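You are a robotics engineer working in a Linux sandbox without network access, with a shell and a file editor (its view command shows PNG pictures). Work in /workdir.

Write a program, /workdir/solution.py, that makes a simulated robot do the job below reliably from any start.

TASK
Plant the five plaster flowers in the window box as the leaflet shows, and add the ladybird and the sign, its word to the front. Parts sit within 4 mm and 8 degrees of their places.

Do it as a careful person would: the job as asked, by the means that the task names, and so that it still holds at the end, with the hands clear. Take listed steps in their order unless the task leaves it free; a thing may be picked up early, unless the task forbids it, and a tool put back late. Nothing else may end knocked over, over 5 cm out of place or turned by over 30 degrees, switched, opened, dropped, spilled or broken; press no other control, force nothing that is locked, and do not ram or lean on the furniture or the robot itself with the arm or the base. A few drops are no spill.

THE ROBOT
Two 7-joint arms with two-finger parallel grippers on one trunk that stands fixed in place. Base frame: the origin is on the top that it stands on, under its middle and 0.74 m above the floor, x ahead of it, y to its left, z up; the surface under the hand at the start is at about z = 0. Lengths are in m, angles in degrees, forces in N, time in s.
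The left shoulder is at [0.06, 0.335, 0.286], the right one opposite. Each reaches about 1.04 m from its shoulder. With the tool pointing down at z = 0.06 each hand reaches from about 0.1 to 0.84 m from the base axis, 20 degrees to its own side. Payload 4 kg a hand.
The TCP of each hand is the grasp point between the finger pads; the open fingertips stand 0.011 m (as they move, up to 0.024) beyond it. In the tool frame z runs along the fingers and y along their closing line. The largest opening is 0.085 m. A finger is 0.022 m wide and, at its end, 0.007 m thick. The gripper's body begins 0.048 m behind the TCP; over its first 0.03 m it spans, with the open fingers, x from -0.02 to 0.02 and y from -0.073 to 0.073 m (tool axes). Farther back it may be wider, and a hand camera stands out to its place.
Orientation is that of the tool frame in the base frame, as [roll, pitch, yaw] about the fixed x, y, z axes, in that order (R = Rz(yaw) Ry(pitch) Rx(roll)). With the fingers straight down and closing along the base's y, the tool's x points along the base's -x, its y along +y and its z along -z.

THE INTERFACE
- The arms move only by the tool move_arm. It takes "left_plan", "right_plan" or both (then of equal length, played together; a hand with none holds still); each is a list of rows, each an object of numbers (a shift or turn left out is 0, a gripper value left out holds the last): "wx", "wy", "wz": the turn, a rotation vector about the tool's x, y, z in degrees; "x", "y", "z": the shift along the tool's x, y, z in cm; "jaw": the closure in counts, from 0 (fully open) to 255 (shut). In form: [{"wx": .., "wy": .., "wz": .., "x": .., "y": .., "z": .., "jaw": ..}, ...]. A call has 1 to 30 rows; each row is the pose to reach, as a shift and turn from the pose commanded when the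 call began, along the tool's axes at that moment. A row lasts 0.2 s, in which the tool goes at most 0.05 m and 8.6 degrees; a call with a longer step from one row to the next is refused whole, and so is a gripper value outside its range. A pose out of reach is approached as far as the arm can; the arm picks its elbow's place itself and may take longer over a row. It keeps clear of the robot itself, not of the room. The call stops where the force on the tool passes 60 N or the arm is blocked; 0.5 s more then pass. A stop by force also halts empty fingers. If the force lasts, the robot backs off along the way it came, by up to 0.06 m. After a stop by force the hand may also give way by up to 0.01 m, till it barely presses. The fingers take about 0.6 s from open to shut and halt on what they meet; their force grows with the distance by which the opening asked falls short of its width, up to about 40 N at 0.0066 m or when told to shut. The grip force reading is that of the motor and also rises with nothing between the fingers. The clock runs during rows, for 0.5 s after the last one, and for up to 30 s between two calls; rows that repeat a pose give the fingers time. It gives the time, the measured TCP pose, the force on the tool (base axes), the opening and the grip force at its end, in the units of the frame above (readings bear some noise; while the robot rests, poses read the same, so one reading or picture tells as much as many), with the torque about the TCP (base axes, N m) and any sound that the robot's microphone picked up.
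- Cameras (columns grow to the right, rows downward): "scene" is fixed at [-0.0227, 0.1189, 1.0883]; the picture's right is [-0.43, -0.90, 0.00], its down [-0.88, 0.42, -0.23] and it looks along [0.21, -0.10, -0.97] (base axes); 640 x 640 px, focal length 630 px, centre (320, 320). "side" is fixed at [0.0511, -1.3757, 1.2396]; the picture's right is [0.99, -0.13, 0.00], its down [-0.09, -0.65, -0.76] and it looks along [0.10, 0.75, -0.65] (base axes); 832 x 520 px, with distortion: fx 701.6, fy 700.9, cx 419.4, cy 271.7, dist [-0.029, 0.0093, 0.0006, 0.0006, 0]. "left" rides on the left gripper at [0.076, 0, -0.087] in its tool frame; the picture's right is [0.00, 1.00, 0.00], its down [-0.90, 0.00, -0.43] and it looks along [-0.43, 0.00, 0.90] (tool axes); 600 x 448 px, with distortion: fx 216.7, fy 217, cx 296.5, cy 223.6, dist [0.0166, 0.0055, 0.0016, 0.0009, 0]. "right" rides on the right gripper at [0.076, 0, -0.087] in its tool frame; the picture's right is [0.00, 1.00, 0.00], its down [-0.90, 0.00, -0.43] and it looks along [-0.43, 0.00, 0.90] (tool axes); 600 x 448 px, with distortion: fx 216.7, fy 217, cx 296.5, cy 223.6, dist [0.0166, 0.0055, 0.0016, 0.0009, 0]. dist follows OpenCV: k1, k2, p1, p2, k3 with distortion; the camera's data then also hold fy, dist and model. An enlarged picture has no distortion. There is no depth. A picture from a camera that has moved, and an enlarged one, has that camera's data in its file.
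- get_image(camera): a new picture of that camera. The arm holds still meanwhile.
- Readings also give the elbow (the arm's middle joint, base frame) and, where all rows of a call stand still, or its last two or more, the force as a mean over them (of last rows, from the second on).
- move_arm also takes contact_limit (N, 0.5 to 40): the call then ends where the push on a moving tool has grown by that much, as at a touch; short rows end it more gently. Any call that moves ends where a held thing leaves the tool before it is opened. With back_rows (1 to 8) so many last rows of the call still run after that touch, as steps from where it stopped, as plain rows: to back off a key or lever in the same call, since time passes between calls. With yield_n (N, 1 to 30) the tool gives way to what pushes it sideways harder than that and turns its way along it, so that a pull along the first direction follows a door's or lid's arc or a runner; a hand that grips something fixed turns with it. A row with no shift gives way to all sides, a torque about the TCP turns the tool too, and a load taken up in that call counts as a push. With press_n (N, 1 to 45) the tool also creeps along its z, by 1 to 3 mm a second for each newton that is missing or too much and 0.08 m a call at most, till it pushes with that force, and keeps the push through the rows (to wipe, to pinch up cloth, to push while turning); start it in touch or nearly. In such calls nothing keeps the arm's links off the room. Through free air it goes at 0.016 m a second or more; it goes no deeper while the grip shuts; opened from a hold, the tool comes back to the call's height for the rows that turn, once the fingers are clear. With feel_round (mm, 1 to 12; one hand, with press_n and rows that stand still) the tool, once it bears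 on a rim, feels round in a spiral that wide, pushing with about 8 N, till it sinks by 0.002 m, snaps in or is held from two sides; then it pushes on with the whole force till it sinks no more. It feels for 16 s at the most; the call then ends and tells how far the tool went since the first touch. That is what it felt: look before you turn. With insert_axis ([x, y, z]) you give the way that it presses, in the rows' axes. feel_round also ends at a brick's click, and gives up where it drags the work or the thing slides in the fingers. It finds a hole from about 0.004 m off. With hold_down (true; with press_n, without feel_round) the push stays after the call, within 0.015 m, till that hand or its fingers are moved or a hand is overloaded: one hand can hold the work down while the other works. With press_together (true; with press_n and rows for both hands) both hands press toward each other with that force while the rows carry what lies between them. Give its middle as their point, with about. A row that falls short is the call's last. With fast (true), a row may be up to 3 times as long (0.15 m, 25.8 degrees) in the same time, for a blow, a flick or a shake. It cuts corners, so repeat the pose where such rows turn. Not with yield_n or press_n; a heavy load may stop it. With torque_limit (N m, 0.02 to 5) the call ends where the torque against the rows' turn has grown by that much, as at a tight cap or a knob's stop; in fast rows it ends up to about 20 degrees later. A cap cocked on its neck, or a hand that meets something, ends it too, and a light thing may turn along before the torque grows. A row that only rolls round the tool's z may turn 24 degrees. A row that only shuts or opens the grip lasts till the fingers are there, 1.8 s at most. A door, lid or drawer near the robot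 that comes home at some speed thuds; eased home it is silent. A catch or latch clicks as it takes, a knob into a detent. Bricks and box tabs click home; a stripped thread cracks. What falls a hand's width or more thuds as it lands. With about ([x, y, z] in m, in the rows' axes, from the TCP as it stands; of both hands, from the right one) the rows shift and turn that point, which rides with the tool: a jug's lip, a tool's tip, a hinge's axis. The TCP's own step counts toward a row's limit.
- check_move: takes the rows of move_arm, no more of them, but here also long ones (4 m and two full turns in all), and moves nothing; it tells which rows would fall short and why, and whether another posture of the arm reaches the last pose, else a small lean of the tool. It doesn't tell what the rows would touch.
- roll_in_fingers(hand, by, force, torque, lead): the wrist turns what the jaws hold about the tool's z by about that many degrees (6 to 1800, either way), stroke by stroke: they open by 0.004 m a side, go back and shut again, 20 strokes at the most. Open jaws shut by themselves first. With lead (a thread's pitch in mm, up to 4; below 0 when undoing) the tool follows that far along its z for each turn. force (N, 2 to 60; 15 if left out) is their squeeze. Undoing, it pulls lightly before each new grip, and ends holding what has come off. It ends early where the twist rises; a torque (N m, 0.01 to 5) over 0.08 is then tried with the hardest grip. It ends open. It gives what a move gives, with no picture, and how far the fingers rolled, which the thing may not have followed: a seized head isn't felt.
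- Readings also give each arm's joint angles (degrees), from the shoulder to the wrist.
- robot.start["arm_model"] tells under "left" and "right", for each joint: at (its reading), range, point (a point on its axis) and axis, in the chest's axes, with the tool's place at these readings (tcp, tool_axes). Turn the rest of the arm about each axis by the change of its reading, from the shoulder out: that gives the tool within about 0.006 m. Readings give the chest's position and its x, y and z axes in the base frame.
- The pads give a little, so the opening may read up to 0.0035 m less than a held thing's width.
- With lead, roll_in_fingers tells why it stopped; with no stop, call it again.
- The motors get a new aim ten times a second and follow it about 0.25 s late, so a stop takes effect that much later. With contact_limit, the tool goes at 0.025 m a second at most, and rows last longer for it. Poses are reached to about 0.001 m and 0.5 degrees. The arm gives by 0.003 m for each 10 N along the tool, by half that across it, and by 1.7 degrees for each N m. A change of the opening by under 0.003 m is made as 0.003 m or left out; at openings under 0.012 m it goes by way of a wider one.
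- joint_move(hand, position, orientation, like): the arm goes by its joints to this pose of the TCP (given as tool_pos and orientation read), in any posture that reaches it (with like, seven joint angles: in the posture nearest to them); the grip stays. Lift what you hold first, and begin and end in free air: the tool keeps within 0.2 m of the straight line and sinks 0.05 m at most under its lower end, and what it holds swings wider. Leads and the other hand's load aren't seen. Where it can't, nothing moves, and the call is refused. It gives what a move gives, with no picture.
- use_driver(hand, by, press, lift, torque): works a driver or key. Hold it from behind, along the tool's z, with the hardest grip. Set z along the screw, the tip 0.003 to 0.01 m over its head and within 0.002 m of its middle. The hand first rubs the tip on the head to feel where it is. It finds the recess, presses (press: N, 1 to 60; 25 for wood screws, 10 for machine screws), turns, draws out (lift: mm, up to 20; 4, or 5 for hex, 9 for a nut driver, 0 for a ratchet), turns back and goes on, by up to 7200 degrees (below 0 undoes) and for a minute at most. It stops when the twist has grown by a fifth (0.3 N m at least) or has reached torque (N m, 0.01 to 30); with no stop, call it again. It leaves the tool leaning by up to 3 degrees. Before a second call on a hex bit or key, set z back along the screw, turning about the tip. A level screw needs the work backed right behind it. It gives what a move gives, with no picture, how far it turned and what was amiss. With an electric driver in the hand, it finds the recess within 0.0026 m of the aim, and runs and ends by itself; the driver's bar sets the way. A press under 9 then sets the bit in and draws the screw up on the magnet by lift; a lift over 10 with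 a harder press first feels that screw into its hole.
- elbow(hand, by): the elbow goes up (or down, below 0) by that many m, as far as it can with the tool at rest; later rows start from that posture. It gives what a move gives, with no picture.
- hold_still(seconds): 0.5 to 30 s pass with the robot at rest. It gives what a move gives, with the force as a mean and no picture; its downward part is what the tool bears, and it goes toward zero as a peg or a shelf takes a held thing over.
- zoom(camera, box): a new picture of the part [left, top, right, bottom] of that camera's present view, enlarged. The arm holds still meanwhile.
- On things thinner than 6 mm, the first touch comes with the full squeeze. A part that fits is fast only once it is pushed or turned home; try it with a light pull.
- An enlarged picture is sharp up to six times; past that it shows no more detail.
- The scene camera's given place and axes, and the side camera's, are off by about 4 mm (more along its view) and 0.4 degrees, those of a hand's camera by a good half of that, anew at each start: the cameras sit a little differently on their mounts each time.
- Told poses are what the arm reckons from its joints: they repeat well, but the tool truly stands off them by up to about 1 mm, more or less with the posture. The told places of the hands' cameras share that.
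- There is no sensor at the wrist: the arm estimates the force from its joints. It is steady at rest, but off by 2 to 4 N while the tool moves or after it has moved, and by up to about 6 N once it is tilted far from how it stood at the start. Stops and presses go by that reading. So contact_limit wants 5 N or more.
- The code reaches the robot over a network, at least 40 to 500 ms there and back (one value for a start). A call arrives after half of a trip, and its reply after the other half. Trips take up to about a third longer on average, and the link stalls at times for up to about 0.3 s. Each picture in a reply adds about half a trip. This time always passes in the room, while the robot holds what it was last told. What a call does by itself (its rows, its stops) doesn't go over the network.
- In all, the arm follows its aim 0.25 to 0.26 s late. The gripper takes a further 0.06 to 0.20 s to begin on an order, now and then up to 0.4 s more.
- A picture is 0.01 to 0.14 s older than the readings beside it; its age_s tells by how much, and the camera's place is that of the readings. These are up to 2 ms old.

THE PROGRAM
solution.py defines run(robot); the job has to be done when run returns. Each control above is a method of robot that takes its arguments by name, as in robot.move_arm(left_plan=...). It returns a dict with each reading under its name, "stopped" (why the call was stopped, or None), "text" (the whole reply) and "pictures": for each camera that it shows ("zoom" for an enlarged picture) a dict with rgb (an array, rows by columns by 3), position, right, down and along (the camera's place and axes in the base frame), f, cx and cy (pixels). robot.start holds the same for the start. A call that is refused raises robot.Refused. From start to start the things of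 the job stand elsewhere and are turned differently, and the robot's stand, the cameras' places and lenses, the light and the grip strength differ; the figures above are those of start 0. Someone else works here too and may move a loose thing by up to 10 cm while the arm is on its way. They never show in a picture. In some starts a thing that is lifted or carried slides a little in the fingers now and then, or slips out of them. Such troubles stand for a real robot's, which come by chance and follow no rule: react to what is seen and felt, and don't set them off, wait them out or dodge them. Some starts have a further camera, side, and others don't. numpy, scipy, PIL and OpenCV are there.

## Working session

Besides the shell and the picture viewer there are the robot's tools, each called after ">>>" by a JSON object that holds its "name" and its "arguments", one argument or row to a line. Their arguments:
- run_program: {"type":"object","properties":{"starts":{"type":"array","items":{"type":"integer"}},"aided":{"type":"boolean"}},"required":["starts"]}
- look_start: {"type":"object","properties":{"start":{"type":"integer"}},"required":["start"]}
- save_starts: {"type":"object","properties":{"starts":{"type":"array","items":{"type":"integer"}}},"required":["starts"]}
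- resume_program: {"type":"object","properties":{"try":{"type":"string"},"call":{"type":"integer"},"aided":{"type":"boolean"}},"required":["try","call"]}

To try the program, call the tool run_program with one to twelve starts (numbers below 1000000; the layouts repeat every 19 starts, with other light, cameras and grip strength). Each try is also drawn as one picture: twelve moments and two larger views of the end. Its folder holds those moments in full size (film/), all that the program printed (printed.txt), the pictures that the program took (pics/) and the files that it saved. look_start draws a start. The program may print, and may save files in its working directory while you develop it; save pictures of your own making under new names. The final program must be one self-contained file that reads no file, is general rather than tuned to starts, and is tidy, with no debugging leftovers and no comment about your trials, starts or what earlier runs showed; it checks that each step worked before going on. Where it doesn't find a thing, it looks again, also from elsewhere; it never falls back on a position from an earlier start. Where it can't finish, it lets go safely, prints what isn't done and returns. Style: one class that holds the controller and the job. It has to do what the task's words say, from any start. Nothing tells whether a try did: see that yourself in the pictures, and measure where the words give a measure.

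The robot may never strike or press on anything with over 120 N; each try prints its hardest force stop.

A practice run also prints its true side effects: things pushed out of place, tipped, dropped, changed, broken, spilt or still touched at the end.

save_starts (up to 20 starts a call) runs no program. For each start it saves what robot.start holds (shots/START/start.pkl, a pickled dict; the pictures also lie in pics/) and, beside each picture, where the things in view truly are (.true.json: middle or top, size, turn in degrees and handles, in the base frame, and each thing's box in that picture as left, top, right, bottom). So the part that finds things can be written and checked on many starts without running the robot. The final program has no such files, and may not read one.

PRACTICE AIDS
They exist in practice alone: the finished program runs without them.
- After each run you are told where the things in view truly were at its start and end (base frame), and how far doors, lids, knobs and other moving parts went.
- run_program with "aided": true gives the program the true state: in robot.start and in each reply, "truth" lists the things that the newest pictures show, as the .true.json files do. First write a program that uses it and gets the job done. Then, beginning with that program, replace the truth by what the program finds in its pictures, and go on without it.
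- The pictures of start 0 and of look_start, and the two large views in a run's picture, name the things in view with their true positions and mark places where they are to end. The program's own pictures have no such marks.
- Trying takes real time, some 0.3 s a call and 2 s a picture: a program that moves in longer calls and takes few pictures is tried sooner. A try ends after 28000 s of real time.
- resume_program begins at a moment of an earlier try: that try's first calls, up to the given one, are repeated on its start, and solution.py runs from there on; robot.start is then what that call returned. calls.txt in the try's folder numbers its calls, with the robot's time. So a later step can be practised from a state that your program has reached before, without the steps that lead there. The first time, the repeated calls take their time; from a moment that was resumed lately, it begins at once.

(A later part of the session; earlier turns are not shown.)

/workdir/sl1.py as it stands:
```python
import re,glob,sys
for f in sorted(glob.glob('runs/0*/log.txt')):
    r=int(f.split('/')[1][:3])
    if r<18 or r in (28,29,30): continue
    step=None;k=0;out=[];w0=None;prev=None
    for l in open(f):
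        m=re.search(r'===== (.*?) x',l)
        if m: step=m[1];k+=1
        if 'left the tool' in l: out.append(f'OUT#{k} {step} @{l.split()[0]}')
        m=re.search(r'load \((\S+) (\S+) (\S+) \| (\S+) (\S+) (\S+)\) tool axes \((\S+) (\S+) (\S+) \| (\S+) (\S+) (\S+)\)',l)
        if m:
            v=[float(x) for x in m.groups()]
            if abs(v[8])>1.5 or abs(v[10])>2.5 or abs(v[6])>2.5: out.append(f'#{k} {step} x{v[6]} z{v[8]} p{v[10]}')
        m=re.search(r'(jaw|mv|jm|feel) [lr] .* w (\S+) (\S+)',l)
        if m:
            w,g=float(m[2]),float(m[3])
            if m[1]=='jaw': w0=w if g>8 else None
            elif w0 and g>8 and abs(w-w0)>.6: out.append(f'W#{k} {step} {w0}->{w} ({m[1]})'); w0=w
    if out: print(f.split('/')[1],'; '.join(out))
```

```bash
cd /workdir; F='s/ q \[[^]]*\]//; s/  */ /g'; awk '$1>=36 && $1<=58' runs/032_start75/log.txt | sed "$F" | cut -c1-200; echo; awk '$1>=38 && $1<=72' runs/032_start52/log.txt | sed "$F" | cut -c1-200; python sl1.py | tail -2
```

```text
 36 89.0 mv l [ 239.2 -286.7 97.4] [-180.0, 0.1, 163.9] F [-0.6, 0.8, 0.2] w 85.1 0.1
 37 89.0 measure ladybird True [237.5 -287.5 -0.0 y73.7 lean0.0] (-0.6 1.5 0.0 | 0.0 0.0 -0.1) [0.99, 0.99, 0.99, 0.47]
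 38 91.0 jaw l [ 239.2 -286.9 97.8] [-179.9, 0.1, 163.9] F [-0.6, 0.8, 0.2] w 45.2 0.1
 39 94.8 feel l [ 237.8 -287.7 27.5] [-180.0, 0.1, 163.9] F [0.9, -0.1, 0.6] w 45.2 0.1
 40 96.0 jaw l [ 237.8 -287.7 27.5] [-180.0, 0.1, 163.9] F [0.9, -0.1, 0.6] w 26.4 0.0
 41 97.1 jaw l [ 237.8 -287.7 27.5] [-180.0, 0.1, 163.9] F [1.1, -0.2, 0.7] w 21.1 0.1
 42 98.3 jaw l [ 237.8 -287.7 27.4] [-180.0, 0.1, 163.9] F [0.9, -0.1, 0.7] w 44.6 0.0
 43 99.3 mv l [ 237.8 -287.1 37.5] [-179.9, 0.1, 163.9] F [-0.5, 0.1, 1.4] w 44.6 0.0
 44 100.5 mv l [ 237.4 -287.1 97.4] [-179.9, 0.1, 163.9] F [-0.8, 0.5, 0.4] w 44.6 0.1
 44 100.5 ** ladybird: the fingers did not get hold of it
 44 100.5 plan 1.58 ('left', '[237.5 -287.5 27.7 y-16.3 lean0.0]', 'w 31 tight 0.00')
 45 104.1 mv l [ 237.5 -287.9 207.5] [-179.9, 0.1, 163.9] F [0.8, -0.6, 0.8] w 44.6 0.1
 46 113.9 jm l [ 237.4 -287.1 212.2] [179.9, -0.1, -16.3] F [-0.6, 1.4, 0.5] w 44.6 0.1
 47 115.9 mv l [ 237.5 -287.5 97.1] [-180.0, 0.0, -16.3] F [0.0, 0.3, 2.1] w 44.6 0.1
 48 115.9 measure ladybird False [237.5 -287.5 -0.0 y73.7 lean0.0] (0.0 0.0 0.0 | 0.0 0.0 -0.0) [0.0, 0.0, 0.0, 0.0]
 48 115.9 ** ladybird: it is not where it was
 50 115.9 scan left ['ladybird[330.0 -316.0 -0.0 y89.1 lean0.0]'] missing []
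 50 115.9 plan 1.77 ('left', '[328.1 -316.1 28.2 y179.1 lean15.0]', 'w 31 tight 0.00')
 51 120.6 mv l [ 237.7 -287.5 207.6] [179.9, -0.1, -16.3] F [0.3, 0.9, 0.1] w 44.6 0.0
 52 129.6 jm l [ 312.5 -316.1 221.7] [-179.9, 15.1, 179.3] F [-0.8, 1.3, 1.9] w 44.6 0.1
 53 131.8 mv l [ 312.5 -316. 96.2] [-179.9, 15.1, 179.3] F [-1.3, 0.3, 0.1] w 44.6 0.1
 54 131.8 measure ladybird True [330.9 -316.3 -0.0 y88.3 lean0.0] (-0.2 -0.9 0.0 | 0.0 0.0 -0.8) [0.99, 0.99, 0.99, 0.48]
 55 133.3 jaw l [ 312.5 -316. 96.3] [-179.9, 15.1, 179.3] F [-1.3, 0.4, 0.1] w 44.6 0.0
 56 137.1 feel l [ 329.2 -315.7 28.4] [179.9, 15.1, 178.3] F [0.3, 0.7, 0.9] w 44.6 0.1
 57 138.2 jaw l [ 329.2 -315.7 28.5] [-180.0, 15.1, 178.3] F [-0.1, 0.5, 0.6] w 30.7 22.4
 58 139.2 mv l [ 329. -316.2 38.1] [-180.0, 15.1, 178.3] F [-1.1, 0.5, 0.2] w 30.7 22.1

 38 82.5 jm r [300.4 -50.3 239.7] [179.9, 0.0, 0.0] F [0.4, -1.0, 1.7] w 85.1 0.0
 40 82.5 scan right ['leaf pair[52.4 457.7 0.0 y-15.4 lean0.0]'] missing []
 40 82.5 ===== ladybird x 88 cpu 13
 40 82.5 plan 1.68 ('right', '[249.3 -114.8 28.2 y104.7 lean15.0]', 'w 31 tight 0.00')
 41 93.3 jm r [245.6 -99.8 221.2] [-179.9, 15.1, 104.9] F [0.3, -1.1, 1.1] w 85.1 0.1
 42 95.5 mv r [245.4 -99.9 96.2] [-179.9, 15.1, 104.9] F [0.8, -0.6, 1.6] w 85.1 0.2
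 43 95.5 measure ladybird True [249.9 -115.7 -0.0 y14.5 lean0.0] (0.3 0.9 0.0 | 0.0 0.0 -0.3) [0.99, 0.99, 0.98, 0.5]
 44 97.5 jaw r [ 245.4 -100. 96.1] [-179.9, 15.1, 104.9] F [0.8, -0.6, 1.7] w 45.1 0.0
 45 101.4 feel r [ 249.5 -114.1 28.3] [-179.8, 15.1, 104.4] F [1.2, 0.2, 1.2] w 45.1 0.0
 46 102.4 jaw r [ 249.4 -114.2 28.2] [-179.8, 15.1, 104.4] F [1.2, 0.2, 1.2] w 30.7 18.4
 47 103.4 mv r [ 249.4 -114.5 37.9] [-179.8, 15.1, 104.4] F [1.2, -0.5, 1.0] w 30.7 18.7
 48 104.8 mv r [244.9 -99.2 96. ] [-179.8, 15.2, 104.4] F [0.6, 0.4, 0.8] w 30.7 19.0
 48 104.8 plan 0.99 ('right', '[271.3 63.0 68.2 y-1.3 lean15.1]', 'w 31 tight 0.90')
 49 106.4 mv r [245.2 -98.9 209. ] [179.9, 14.7, 104.4] F [0.9, 0.0, 0.8] w 25.2 0.1 heard: thud stopped in row 5 (right hand): the held thing left the tool; the commanded pose is now the measured one
 50 107.4 jaw r [245.3 -98.8 208.9] [179.9, 14.8, 104.4] F [0.6, 0.3, 0.7] w 20.4 0.2
 51 108.5 jaw r [245.3 -98.8 208.9] [179.9, 14.8, 104.4] F [0.6, 0.2, 0.8] w 15.5 0.1
 52 109.7 jaw r [245.3 -98.8 208.8] [179.9, 14.8, 104.4] F [0.6, 0.2, 0.7] w 44.4 0.1
 52 109.7 ** ladybird: it has left the fingers
 54 109.7 scan right ['ladybird[255.2 -103.0 19.3 y148.3 lean0.0]'] missing []
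 54 109.7 plan 36.34 ('right', '[252.8 -96.3 26.8 y118.3 lean45.0]', 'w 34 tight 0.00')
 55 116.8 jm r [232.4 -58.9 222.5] [-179.9, 45.1, 118.4] F [0.9, 0.2, 1.4] w 44.4 0.0
 56 119.3 mv r [232.7 -59.1 79.4] [-179.9, 45.1, 118.4] F [0.8, 0.3, 1.6] w 44.4 0.1
 57 119.3 measure ladybird True [254.5 -102.3 19.8 y155.3 lean0.9] (1.0 0.2 -0.5 | -0.4 0.8 -7.0) [0.14, 0.16, 0.25, 0.27, 0.66, 0.69, 0.69, 0.7]
 58 125.5 jaw r [232.6 -59.2 79.6] [-179.9, 45.1, 118.4] F [0.7, 0.3, 1.6] w 48.5 0.1
 59 129.2 feel r [250.7 -96.3 27.8] [179.9, 44.2, 125.2] F [0.4, 0.8, 2.2] w 48.5 0.0
 60 131.1 jaw r [250.7 -96.1 27.3] [179.9, 44.2, 125.2] F [0.6, 1.1, 2.0] w 34.4 18.9
 61 132.1 mv r [251.1 -96.2 37.2] [179.9, 44.1, 125.2] F [-0.1, 1.8, 1.4] w 34.4 18.9
 62 133.5 mv r [226.4 -62. 80.8] [179.9, 44.1, 125.2] F [1.1, 0.5, 1.3] w 34.4 18.7
 62 133.5 plan inf None
 62 133.5 plan 0.18 ('right', '[335.4 -127.9 22.5 y150.0 lean46.9]', 'w 34 tight 0.00')
 63 135.7 mv r [226.6 -61.6 223.1] [179.9, 44.2, 125.2] F [-0.5, 0.7, 1.4] w 34.4 19.0
 64 143.8 jm r [ 373.9 -149.6 214.5] [179.8, -47.0, 150.3] F [0.2, -0.6, 1.2] w 34.4 19.1
 65 146.2 mv r [ 373.5 -149.7 73.4] [179.9, -47.0, 150.3] F [0.6, -1.4, 2.8] w 34.4 18.4
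 66 149.4 feel r [ 335.1 -127.8 32.3] [179.8, -47.0, 150.3] F [0.7, -1.2, 2.3] w 34.4 18.9
 67 152.0 feel r [ 336.1 -128.1 23.9] [179.9, -46.9, 150.3] F [1.2, -2.1, 3.5] w 34.4 18.2 stopped in row 9 (right hand): TOUCH
 67 152.0 LOWER True off (1.2 0.8 -0.7 | 0.2 0.1 -0.1) early 0.0
 68 153.0 jaw r [ 336. -128.1 23.8] [179.9, -46.9, 150.3] F [0.9, -1.7, 2.8] w 48.5 0.2
 69 154.0 mv r [ 335.8 -128. 32.6] [179.9, -46.9, 150.3] F [0.5, -0.9, 2.3] w 48.5 0.1
 70 155.2 mv r [ 372.6 -149.6 73.3] [179.9, -46.9, 150.3] F [0.0, -1.5, 2.2] w 48.5 0.1
 72 155.2 measure ladybird False [269.7 62.9 40.0 y-91.3 lean0.0] (0.0 0.0 0.0 | 0.0 0.0 0.0) [0.0, 0.0, 0.0, 0.0]
 72 155.2 Traceback (most recent call last):
032_start52 OUT#1 ladybird @49
032_start75 #11 leaf pair x-0.5 z2.6 p0.1
```

```bash
cd /workdir && ls && wc -l src/*.py && cat src/e_job.py
```

```text
a1.py
a2.py
a3.py
a4.py
a5.py
a6.py
a7.py
b1.py
b2.py
build.py
cal.pkl
cal14.pkl
cases020.pkl
cases024.pkl
cases025.pkl
cases027.pkl
ck.py
e1.py
e2.py
e3.py
e4.py
e5.py
e6.py
e7.py
e8.py
f1.txt
f2.txt
fake.py
gf1.py
grid.py
heads.pkl
hv.py
ikfit.py
lady.pkl
lg.sh
log.txt
m1.py
m10.py
m11.py
m12.py
m13.py
m14.py
m15.py
m16.py
m17.py
m18.py
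m2.py
m3.py
m4.py
m5.py
m6.py
m7.py
m8.py
m9.py
mc1.pkl
mc1.py
mc1.txt
mont.py
off.py
p1.py
p2.py
pics
plan.pkl
r1.py
r2.py
r4.py
r5.py
runs
shots
show.py
sl1.py
solution.py
src
src_020
src_025
src_027
src_028
src_029
src_030
src_031
st1.py
st2.py
st3.py
st4.py
st5.py
start0
sub.py
t.png
t1.py
t2.py
t3.py
t4.py
tab.py
v
vis.py
x1.py
x2.py
xlib.py
   99 src/a_base.py
  141 src/b_shapes.py
  365 src/c_vision.py
  197 src/d_arm.py
  779 src/e_job.py
   95 src/z_dev.py
 1676 total
# ---------------------------------------------------------------- the controller and the job

class WindowBox:
    """Drives both arms through the leaflet. A step that fails raises RuntimeError and is tried again."""

    def __init__(self, robot):
        self.robot = robot
        self.note(robot.start)
        self.aims = dict(self.tools)
        pictures = robot.start['pictures']
        self.gains = {camera: white_balance(picture['rgb']) for camera, picture in pictures.items()}
        self.mounts = {camera: np.eye(4) for camera in pictures}
        self.views = {camera: make_view(picture, self.gains[camera], told_frame(picture), np.eye(4))
                      for camera, picture in pictures.items()}
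        self.fixed = [camera for camera in pictures if camera not in HANDS]
        self.lenses = {hand: inv(self.tools[hand]) @ self.views[hand].told for hand in HANDS}
        self.models = {hand: arm_model(robot.start, hand) for hand in HANDS}
        self.walls = table_ends(self.views.values())
        self.steps = leaflet()
        self.planter = SimpleNamespace(name='planter', shape=PLANTER, colour='soil', pose=np.eye(4))
        self.rack = SimpleNamespace(name='rack', shape=RACK, colour='wood', pose=np.eye(4))
        loose = [(kind, None) for kind in [LADYBIRD, YELLOW, BUD, ROSE, STAR, PINK] + 5 * [LEAF]]
        self.parts = [SimpleNamespace(kind=kind, pose=bay, on=None if bay is None else self.rack, bay=bay, seats={}, fallen=False, detour=6)
                      for kind, bay in BAYS + loose]
        self.others, self.blunders = np.zeros((0, 3)), []
        self.hand, self.held, self.grip = 'right', None, None
        self.parked, self.barred = dict.fromkeys(HANDS, False), {hand: [] for hand in HANDS}

    # ------------------------------------------------------------ moving

    def note(self, reply):
        self.state = reply
        self.tools = {hand: frame(*reply[hand + '_tool_pos'], *reply[hand + '_orientation'][::-1]) for hand in HANDS}

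    def angles(self, hand):
        return np.array(self.state[hand + '_joint angles'], float)

    def boxes(self, hand):
        return self.grip.boxes if self.held and hand == self.hand else hand_boxes(self.state[hand + '_width'])

    def play(self, hand, poses, **options):
        """Run the tool through poses, one a row. Returns why it was stopped, if it was."""
        self.parked[hand] = False
        for first in range(0, len(poses), 29):
            part = list(poses[first:first + 29])
            changes = [gap(self.aims[hand], pose) for pose in part + part[-1:]]
            rows = [dict(zip(('x', 'y', 'z', 'wx', 'wy', 'wz'), map(float, np.r_[100 * change[:3], change[3:] / DEG])))
                    for change in changes]
            self.note(self.robot.move_arm(**{hand + '_plan': rows}, **options))
            self.arrived(hand, part[-1])
            if self.state['stopped']:
                return self.state['stopped']
        return None

    def arrived(self, hand, goal):
        """Keep track of the commanded pose, from which the next rows count, and make sure that the load is still there."""
        tool = self.tools[hand]
        aim = goal if close(tool, goal, np.inf, 1.2) else tool
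        self.aims[hand] = frame(*tool[:3, 3] - aim[:3, 3]) @ aim if self.state['stopped'] or not close(tool, aim, 0.002, 2) else aim
        if self.held and not self.gripping(self.hand) and not self.squeeze(self.hand, self.state[self.hand + '_width']):
            self.lose(self.held, fallen=True)
            self.held = None
            self.jaws(self.hand, self.grip.width + SPARE)
            raise RuntimeError('it has left the fingers')

    def settle(self, hand, goal, point):
        """Shift the tool sideways, so that a point that rides with it stands where the goal has it."""
        miss = (carry(self.tools[hand], point) - carry(goal, point))[:2]
        if norm(miss) > 0.6 * MM:
            self.aims[hand] = frame(*0.8 * miss) @ goal
            self.play(hand, [goal])

    def move(self, hand, *goals, step=0.03, **options):
        """Go through goals in straight lines, and make sure that the tool got there."""
        corners = [self.aims[hand], *goals]
        stopped = self.play(hand, [pose for start, end in zip(corners, goals) for pose in line(start, end, step)], **options)
        if stopped or not close(self.tools[hand], goals[-1], 0.004, 2):
            raise RuntimeError(f'the {hand} hand did not get there ({stopped})')

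    def jaws(self, hand, width):
        counts = int(np.clip(round((0.0852 - width) / 0.000334), 0, 255))
        self.note(self.robot.move_arm(**{hand + '_plan': [{'jaw': counts}]}))

    def gripping(self, hand):
        return self.state[hand + '_grasp_force'] > 4

    def squeeze(self, hand, width):
        """Close the jaws on a part of about that width, and tell whether they hold it."""
        self.jaws(hand, max(width - BITE, 0.003))
        found = self.state[hand + '_width']
        if found < width - BITE / 3:
            self.jaws(hand, max(found - BITE, 0.003))
        return self.gripping(hand)

    def joint_move(self, hand, goal, posture):
        self.parked[hand] = False
        self.note(self.robot.joint_move(
            hand=hand, position=goal[:3, 3].tolist(), like=posture.tolist(),
            orientation=Rotation.from_matrix(goal[:3, :3]).as_euler('xyz', degrees=True).tolist()))
        stopped = self.state['stopped']
        self.arrived(hand, goal)
        return stopped

    def swing(self, hand, goal, posture, splits=2):
        """Go to a pose by the joints; in two halves, where the way bends too far out to be taken in one. Go back if stopped."""
        start, angles = self.aims[hand], self.angles(hand)
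        middle = (angles + posture) / 2
        between = chain(self.models[hand], middle[None])[0][0]
        if not splits or norm(between[:2, 3] - (start + goal)[:2, 3] / 2) < 0.17:
            try:
                if self.joint_move(hand, goal, posture):
                    self.barred[hand].append(self.angles(hand))
                    self.joint_move(hand, start, angles)
                    raise RuntimeError(f'the {hand} arm was stopped on its way')
                return
            except self.robot.Refused:
                if not splits:
                    raise
        self.swing(hand, between, middle, splits - 1)
        self.swing(hand, goal, posture, splits - 1)

    def leg(self, hand, first, second, around):
        """The best height for a swing between two stations, each a pose and a posture: its cost, its ends and its last posture."""
        boxes, model, ways = self.boxes(hand), self.models[hand], []
        for lift in (0, 0.04, 0.08, 0.12, 0.16):
            ends = np.array([raised(at_cruise(first[0], boxes), lift), raised(second[0], lift)])
            angles, costs = follow(model, [first[1], second[1]], ends)
            path = np.linspace(*angles, 3 + int(np.ptp(angles, axis=0).max() / 6))[1:-1]
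            cost = max(self.tightness(hand, pose, boxes, around, each) for pose, each in zip(chain(model, path)[0], path))
            barred = any(abs(path - posture)[:, :6].max(1).min() < 8 for posture in self.barred[hand])
            if barred or np.isinf(costs[1]) or lift and np.isinf(costs[0]):
                cost = np.inf
            ways.append((cost + 5 * lift, ends, angles[1]))
            if cost < 1:
                break
        return min(ways, key=lambda way: way[0])

    def travel(self, hand, goal, posture):
        """Rise, and swing to a pose by the joints: as high as it takes to pass everything, and drawing the arm in if need be."""
        model, around = self.models[hand], self.surroundings(hand, arm=self.angles(other(hand)))
        here, there = (self.aims[hand], self.angles(hand)), (goal, posture)
        legs = [self.leg(hand, here, there, around)]
        least = legs[0][0]
        for share, radius in [(share, radius) for radius in (0.26, 0.2, 0.34) for share in (0.5, 0.25, 0.75, 0, 1)]:
            if least < 3:
                break
            via = drawn_in(model, here[1] + share * (posture - here[1]), radius)
            detour = [self.leg(hand, here, via, around), self.leg(hand, via, there, around)]
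            if max(leg[0] for leg in detour) + 1 < least:
                least, legs = max(leg[0] for leg in detour) + 1, detour
        boxes = self.boxes(hand)
        if least > max(TOUCHING, self.tightness(hand, at_cruise(here[0], boxes), boxes, around, here[1]) + 3):
            raise RuntimeError(f'the {hand} arm has no free way')
        for _, (start, end), posture in legs:
            if not close(self.tools[hand], start, 0.005, 1):
                self.move(hand, start)
            self.swing(hand, end, posture)
        if not close(self.tools[hand], goal, 0.005, 1):
            self.move(hand, goal)

    def parking(self, hand):
        """The pose and the posture in which an arm waits, drawn in and off to its side."""
        side = -0.2 if hand == 'right' else min(0.2, self.walls[1] - 0.47)
        pose = frame(*self.models[hand].point[0, :2] + [np.sqrt(0.28 ** 2 - side ** 2), side], 0.36, roll=180)
        return pose, upright_posture(self.models[hand], pose[None])[0][0]

    def park(self, hand):
        if not self.parked[hand]:
            self.travel(hand, *self.parking(hand))
            self.parked[hand] = True

    def visit(self, hand, x, y, yaw):
        """Hold a hand over a spot, to look from there. Tells whether it could."""
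        boxes, model = self.boxes(hand), self.models[hand]
        pose = at_cruise(frame(x, y, 0.24, yaw, roll=180), boxes)
        (posture,), (cost,) = upright_posture(model, pose[None])
        if cost + self.tightness(hand, pose, boxes, self.surroundings(hand), posture) > 6:
            return False
        self.park(other(hand))
        self.travel(hand, pose, posture)
        return True

    def approach(self, route):
        """Go to where a route's end is looked at from. The route counts as a blunder unless the hand gets there."""
        self.blunders.append(route.low)
        self.park(other(route.hand))
        if not close(self.tools[route.hand], route.near, 0.02, 15):
            self.travel(route.hand, route.high, route.postures[0])
        self.move(route.hand, route.near, step=0.02)
        self.blunders.pop()

    def withdraw(self, route):
        aim = self.aims[route.hand]
        self.move(route.hand, raised(aim, max(0, route.entry[2, 3] - aim[2, 3])), step=0.012)
        self.move(route.hand, route.near)

    # ------------------------------------------------------------ planning

    def surroundings(self, hand, without=(), arm=None):
        """What a hand has to keep clear of, as balls: known things, tall things, and whatever else is there."""
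        skins = [carry(thing.pose, thing.shape.skin) for thing in (self.planter, self.rack)] + [POST.skin]
        skins += [carry(part.pose, part.kind.shape.skin) for part in self.parts
                  if part.pose is not None and not any(part is spared for spared in (self.held, *without))]
        base = self.models[hand].point[0] * [1, 1, 0]
        tall = np.vstack([balls([0, 0, 0.1], [-0.15, 0, 0.7], 0.03, 30),
                          balls(base * [1, -1, 1], base * [1, -1, 1] + 0.3 * UP, 0.06, 12),
                          arm_balls(self.models[other(hand)], self.parking(other(hand))[1] if arm is None else arm)])
        known = np.vstack([np.pad(np.vstack(skins), ((0, 0), (0, 1))), tall, balls(base, base + 0.3 * UP, 0.055, 15)])
        return SimpleNamespace(known=known, tall=tall, others=np.pad(self.others, ((0, 0), (0, 1))))

    def tightness(self, hand, tool, boxes, around, posture):
        """What it costs that hand and arm come near things: 0 with room to spare, TOUCHING or more where they would touch."""
        arm = arm_balls(self.models[hand], posture)[:16]
        least = min(clearance(tool, boxes, around.known), 0.01 - farthest(tool, boxes[1:len(HAND)], -UP),
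                    (cdist(arm[:, :3], around.tall[:, :3]) - arm[:, 3:] - around.tall[:, 3]).min(),
                    *[wall - 0.005 - max(farthest(tool, boxes, way), (arm[:, :3] @ way + arm[:, 3]).max())
                      for wall, way in zip(self.walls, np.eye(3))])
        unknown = clearance(tool, boxes, around.others)
        too_near = max(0.002 - least, -0.008 - unknown)    # what isn't known is mapped larger than it is
        return TOUCHING + too_near / MM if too_near > 0 else sum(4 * (1 - room / 0.02) ** 2 for room in (least, unknown))

    def routes(self, hand, choices, places, depth, part=None, host=None):
        """The ways in which a hand can reach a part at one of the places, with one of the grips in choices."""
        found = [make_route(hand, grip, place, depth, host) for grip in choices for place in places if place[2] @ grip.pose[:, 2] < -0.45]
        around = self.surroundings(hand, (part, host))
        for stop in ('high', 'near', 'low'):
            if not found:
                break
            goals = np.array([getattr(route, stop) for route in found])
            if stop == 'high':
                postures, costs = upright_posture(self.models[hand], goals)
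                costs += abs(postures - self.angles(hand)).max(1) / 900
            else:
                postures, costs = follow(self.models[hand], [route.postures[-1] for route in found], goals)
            for route, posture, cost in zip(found, postures, costs):
                route.postures.append(posture)
                route.cost, route.around = route.cost + cost, around
            found = [route for route in found if route.cost < np.inf]
        for route in found:
            route.cost += 2 * sum(close(route.low, low, 0.005, 7) for low in self.blunders)
        return found

    def crowding(self, route):
        """What the tightest spot of a route costs."""
        if route.crowding is None:
            (high, near, low), loaded = route.postures, route.grip.boxes
            bare, end = loaded[:len(HAND)], raised(route.low, early_release(route))
            route.crowding = 100 * (end[2, 3] - route.low[2, 3])
            worst = 0
< truncated lines 356-610 >
        self.map_others(views + [self.views[hand] for hand in HANDS])

    def map_others(self, views):
        known = [carry(part.pose, part.kind.shape.skin) for part in self.parts if part.pose is not None]
        known += [carry(thing.pose, thing.shape.skin * [share, share, 1])
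                  for thing in (self.planter, self.rack) for share in np.linspace(0, 1, 9)]
        known += [POST.skin * share for share in (0.4, 1, 1.4)]
        known += [carry(frame(*model.point[0]), POST.pieces[0][1][0] * share) for model in self.models.values() for share in (0.2, 0.7, 1.2)]
        self.others = other_things(views, np.vstack(known))

    def measure(self, part, camera):
        """Measure a part in an enlarged picture, and tell whether it is there."""
        kind, before = part.kind, part.pose
        view = self.look(camera, carry(before, kind.shape.middle + (np.ptp(kind.shape.skin, axis=0) / 2 + [0.02, 0.02, 0]) * CORNERS))
        if part.fallen and not part.on:
            middle = carry(before, kind.shape.middle)
            pose, _, share = recognise_fallen(view, kind, middle, self.floors(view, middle), before)
        else:
            pose, _, share = recognise(view, kind.shown, [kind.colour], before, turns(kind), 0.008 if part.on else 0.02)
        if kind.fold == 24 and not lying(pose):
            pose, share = fit(view, kind.shown, ['green'], pose, [0.001, 0.001, 0, 0.015, 0.015, 0], 2 * MM)
        if share < (0.4 if kind is SIGN else 0.55):
            return False
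        if kind is SIGN and faces_away(view, pose):
            part.pose = pose @ frame(yaw=180)
        else:
            part.pose = nearest(alike(kind, pose), before)
        return True

    def measure_load(self, view):
        """Measure how the held part sits in the fingers."""
        pose, share = in_fingers(view, self.held.kind, view.tool @ inv(self.grip.pose))
        if share < 0.3:
            raise RuntimeError('it cannot be made out in the fingers')
        self.grip = make_grip(self.held.kind, inv(pose) @ view.tool, self.state[self.hand + '_width'])

    def measure_place(self, view, step):
        """Where a step's part has to go, from a picture of that place; None if the place isn't there."""
        if step.host:
            host = step.host.part
            leaves = [done.part for done in self.steps if done.host is step.host and done.part]
            shape = solid(*host.kind.shown.pieces, *[piece for leaf in leaves for piece in moved(LEAF.shape, inv(host.pose) @ leaf.pose)])
            pose, share = max((fit(view, shape, ['green'], start, [0.002, 0.002, 0, 0.012, 0.012, 0.04 * len(leaves)], 3 * MM)
                               for start in (host.pose, overlap(view, shape, ['green'], host.pose, 0.006)[1])), key=lambda found: found[1])
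            if share < (0.3 if close(host.pose, pose, 0.002, 2) else 0.5):
                return None
            for part in leaves + [host]:
                part.pose = pose @ inv(host.pose) @ part.pose
            host.pose = pose @ frame(yaw=heading(self.planter.pose) - heading(pose))
            return self.goal(step)
        shape, colours = self.assembly(self.planter)[0], ['soil', 'ring']
        pose = overlap(view, shape, colours, self.planter.pose, 0.008)[1]
        pose, share = fit(view, shape, colours, pose, [0.003, 0.003, 0.0007, 0.002, 0.002, 0.02], 4 * MM, pose @ step.place)
        if share < 0.4:
            return None
        self.shift(self.planter, frame(*pose[:2, 3], 0, heading(pose)))
        if step.kind is LADYBIRD:
            peg, share = fit(view, PEG, ['white'], pose @ step.place, [0.002, 0.002, 0, 0, 0, 0], 3 * MM)
            return peg if share > 0.4 else None
        return pose @ step.place

    # ------------------------------------------------------------ the job

    def fetch(self, route):
        """Pick up the part that a route leads to."""
        part, hand, before, on = route.part, route.hand, route.part.pose, route.part.on
        self.approach(route)
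        self.hand = hand
        if not self.measure(part, hand):
            if not (on and self.has_moved(on)):
                self.lose(part)
            raise RuntimeError('it is not where it was')
        if not close(before, part.pose, 0.008, 10):
            raise RuntimeError('it lies otherwise than was thought')
        route = make_route(hand, route.grip, part.pose @ inv(before) @ route.place, route.depth, route.host)
        self.jaws(hand, route.grip.width + SPARE)
        stopped = self.play(hand, line(self.aims[hand], route.entry, 0.03) + line(route.entry, route.low, 0.004), contact_limit=10)
        holds = not stopped and self.squeeze(hand, route.grip.width)
        width = self.state[hand + '_width']
        if not holds or abs(width - route.grip.width) > (0.008 if lying(part.pose) else 0.0045):
            self.blunders.append(route.low)
            self.jaws(hand, route.grip.width + SPARE)
            self.withdraw(route)
            raise RuntimeError('the fingers did not get hold of it')
        off = gap(route.low, self.tools[hand]) * [1, 0, 1, 0, 1, 0]
        if on:
            self.note_seat(part, on, part.pose)
        self.held, self.grip = part, make_grip(part.kind, route.grip.pose @ nudge(off), width)
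        part.on, part.fallen = None, lying(part.pose)
        self.withdraw(route)
        if not part.fallen and self.state[hand + '_width'] < width - 1.2 * MM:
            self.lower(route)
            self.let_go(route, on)
            raise RuntimeError('it has slid to the tips of the fingers')

    def height(self, route):
        """How far the tool has yet to go to the end of a route."""
        return (self.tools[route.hand][:3, 3] - route.low[:3, 3]) @ route.way

    def lower(self, route):
        """Feel the held part down a route, and tell whether it got to the end."""
        hand, early, doubt = route.hand, early_release(route), min(0.007, 0.42 * route.depth)
        if self.play(hand, line(self.aims[hand], route.entry, 0.03), contact_limit=8):
            return False
        self.settle(hand, route.entry, inv(route.grip.pose)[:3, 3])
        for _ in range(3):
            heights, end = [self.height(route)], early or -0.012
            while heights[-1] > end or len(heights) < 2:
                free = heights[-1] - early - 0.008 if heights[-1] < route.depth - 0.004 else 0
                heights.append(max(heights[-1] - np.clip(free, 0.0015, 0.012), end))
            self.play(hand, [frame(*route.way * (height - heights[0])) @ self.aims[hand] for height in heights[1:]], contact_limit=7)
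            if not early + 0.0015 < self.height(route) < route.depth - doubt:
                break
        return -0.007 < self.height(route) - early < doubt

    def learn_length(self, route):
        """The held part has touched the mouth of its seat: set it that much nearer or farther in the camera's line of sight."""
        farther = self.height(route) - (route.depth - 0.001)
        if 0.002 < abs(farther) < 0.012:
            way = inv(self.grip.pose)[:3, 3] - (self.lenses[self.hand] @ self.mounts[self.hand])[:3, 3]
            way *= farther / (way @ self.grip.pose[2, :3] * -1)
            self.grip = make_grip(self.held.kind, self.grip.pose @ frame(*-way), self.grip.width)

    def let_go(self, route, on):
        part, self.held = self.held, None
        part.pose, part.on = route.place, on
        if part.fallen and not on:
            self.lose(part)
        self.jaws(route.hand, self.grip.width + SPARE)
        self.withdraw(route)

    def plant(self, step):
        """Put the held part in its place, and check it there."""
        part, hand, host = self.held, self.hand, step.host and step.host.part
        ends = self.routes(hand, [self.grip], alike(part.kind, self.goal(step)), step.depth, host=host)
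        cost, route = self.cheapest((0, [end]) for end in ends)
        if cost > part.detour + 1 or part.fallen and part.kind.fold < 24:
            return self.put_aside()
        self.note_seat(part, self.planter, route.place)
        self.approach(route)
        load = carry(self.tools[hand] @ inv(self.grip.pose), part.kind.shape.skin)
        view = self.look(hand, np.vstack([load + corner for corner in 0.008 * CORNERS]
                                         + [carry(self.goal(step), [0.04, 0.04, step.depth] * CORNERS.clip([-1, -1, 0]))]))
        self.measure_load(view)
        goal = self.measure_place(view, step)
        if goal is None:
            if self.has_moved(self.planter):
                raise RuntimeError('the planter has been moved')
            goal = self.goal(step)
            self.approach(route)
        aside = route.low[:3, :2] @ HINTS[step.misses % len(HINTS)] * MM
        planned, route = route, make_route(hand, self.grip, frame(*aside[:2]) @ nearest(alike(part.kind, goal), route.place), step.depth, host)
        if not close(planned.low, route.low, 0.012, 8):
            raise RuntimeError('it has to come in otherwise than was thought')
        if not (self.lower(route) and self.planter_stands(hand)):
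            step.misses += 1
            self.learn_length(route)
            self.withdraw(route)
            raise RuntimeError('it did not go in')
        self.let_go(route, self.planter)
        part.pose = goal
        if not self.measure(part, hand):
            self.lose(part, fallen=True)
            raise RuntimeError('it did not stay in its place')
        if not self.seated(step):
            raise RuntimeError('it does not sit right')

    def seated(self, step):
        """Tick off a step if a part has been seen in its place."""
        goal = self.goal(step)
        for part in self.spares(step):
            if close(goal, nearest(alike(step.kind, part.pose), goal), 0.003, 9 if step.kind.fold == 24 else 6.5):
                step.part = part
        return step.part is not None

    def free_places(self):
        """Poses on free spots of the table that both hands reach well."""
        spots = GRID[::5, ::5, 0].reshape(-1, 3)
        spots = spots[(norm(spots[:, :2] - [0.3, 0], axis=1) < 0.3) & (spots[:, 0] > 0.12)]
        around = self.surroundings(self.hand)
        room = cKDTree(np.vstack([around.known, around.others])[:, :2]).query(spots[:, :2])[0]
        for thing in (self.planter, self.rack):
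            room[(abs(carry(inv(thing.pose), spots)) < thing.shape.skin.max(0)).all(1)] = 0
        liking = np.minimum(room, 0.085) - 0.1 * norm(spots[:, :2] - [0.3, 0], axis=1)
        return [frame(*spots[k], yaw) for k in np.argsort(-liking)[:14] if room[k] > 0.04 for yaw in range(0, 360, 30)]

    def put_aside(self):
        """Set the held part down: in its bay of the rack if it has one and goes in, else on the table, where it is easy to take again."""
        part, spots = self.held, self.free_places()
        part.detour *= 1 if part.fallen else 5
        seats = [([spot @ pose for spot in spots], 0.005, None) for pose in set_down(part.kind, self.grip)]
        if part.bay is not None and not part.fallen:
            seats[:0] = [(alike(part.kind, frame(*hint) @ self.rack.pose @ part.bay), 0.035 - part.bay[2, 3], self.rack)
                         for hint in MM * np.array(HINTS[1:])]
        for places, depth, on in seats:
            ends = self.routes(self.hand, [self.grip], places, depth)
            best = sorted(grips(part.kind, places[0]), key=lambda grip: grip.cost)[:2] if lying(places[0]) else []
            plans = [(0, [end, pick]) for pick in self.routes(self.hand, best, places, depth) for end in ends if end.place is pick.place]
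            route = self.cheapest(plans + [(10, [end]) for end in ends])[1]
            if route:
                self.approach(route)
                if self.lower(route) or not on:
                    return self.let_go(route, on)
                self.withdraw(route)
        raise RuntimeError('there is nowhere to put it down')

    def make_room(self, part):
        """Put aside the nearest of the loose parts that hem this one in. Tells whether there was one."""
        loose = [(norm((each.pose - part.pose)[:2, 3]), each) for each in self.parts
                 if each.pose is not None and not each.on and each is not part]
        for distance, each in sorted(loose, key=lambda found: found[0]):
            picks = (pick for hand in HANDS for pick in self.picks(hand, grips(each.kind, each.pose), each))
            route = distance < 0.11 and self.cheapest((0, [pick]) for pick in picks)[1]
            if route:
                self.fetch(route)
                self.put_aside()
                return True
        return False

    def take_on(self, step):
        """Do the next thing towards a step. Of parts that are alike, those that have fallen are used first."""
        if self.held:
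            return self.plant(step) if self.held.kind is step.kind else self.put_aside()
        if self.missing(step.kind):
            self.search(step.kind)
        if self.seated(step):
            return None
        spares = self.spares(step)
        for parts in [[part] for part in spares if part.fallen] + [[part for part in spares if not part.fallen]]:
            route = parts and self.choose(step, parts)
            if route:
                self.fetch(route)
                return self.plant(step)
        if spares and self.make_room(spares[0]):
            return None
        step.hope -= 4
        for part in spares[:1] or self.missing(step.kind):
            self.lose(part, fallen=not spares)
        raise RuntimeError('it is out of reach' if spares else 'it is nowhere to be seen')

    def attempt(self, name, action, *arguments):
        """Do something, print what went wrong if anything did, and tell whether it worked."""
        try:
            action(*arguments)
        except (RuntimeError, self.robot.Refused) as trouble:
            print(f'{name}: {trouble}')
            return False
        return True

    def carry_out(self, step):
        """Try a step till it is done, or till there is no hope left for it."""
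        step.hope = 10
        while step.hope > 0 and not step.part:
            step.hope -= 1
            self.attempt(step.kind.name, self.take_on, step)

    def clear_away(self):
        """Let go of what is still held, and take both hands out of the way."""
        if self.held:
            self.put_aside()
        for hand in (self.hand, other(self.hand)):
            self.park(hand)

    def run(self):
        if any(self.attempt('looking round', self.survey) for _ in range(2)):
            for step in 2 * self.steps:
                if not step.part and all(before.part for before in step.needs):
                    self.carry_out(step)
        any(self.attempt('clearing away', self.clear_away) for _ in range(3))
        undone = [step.kind.name for step in self.steps if not step.part]
        print('Not in place: ' + ', '.join(undone) if undone else 'The window box is planted.')


def run(robot):
    WindowBox(robot).run()
```

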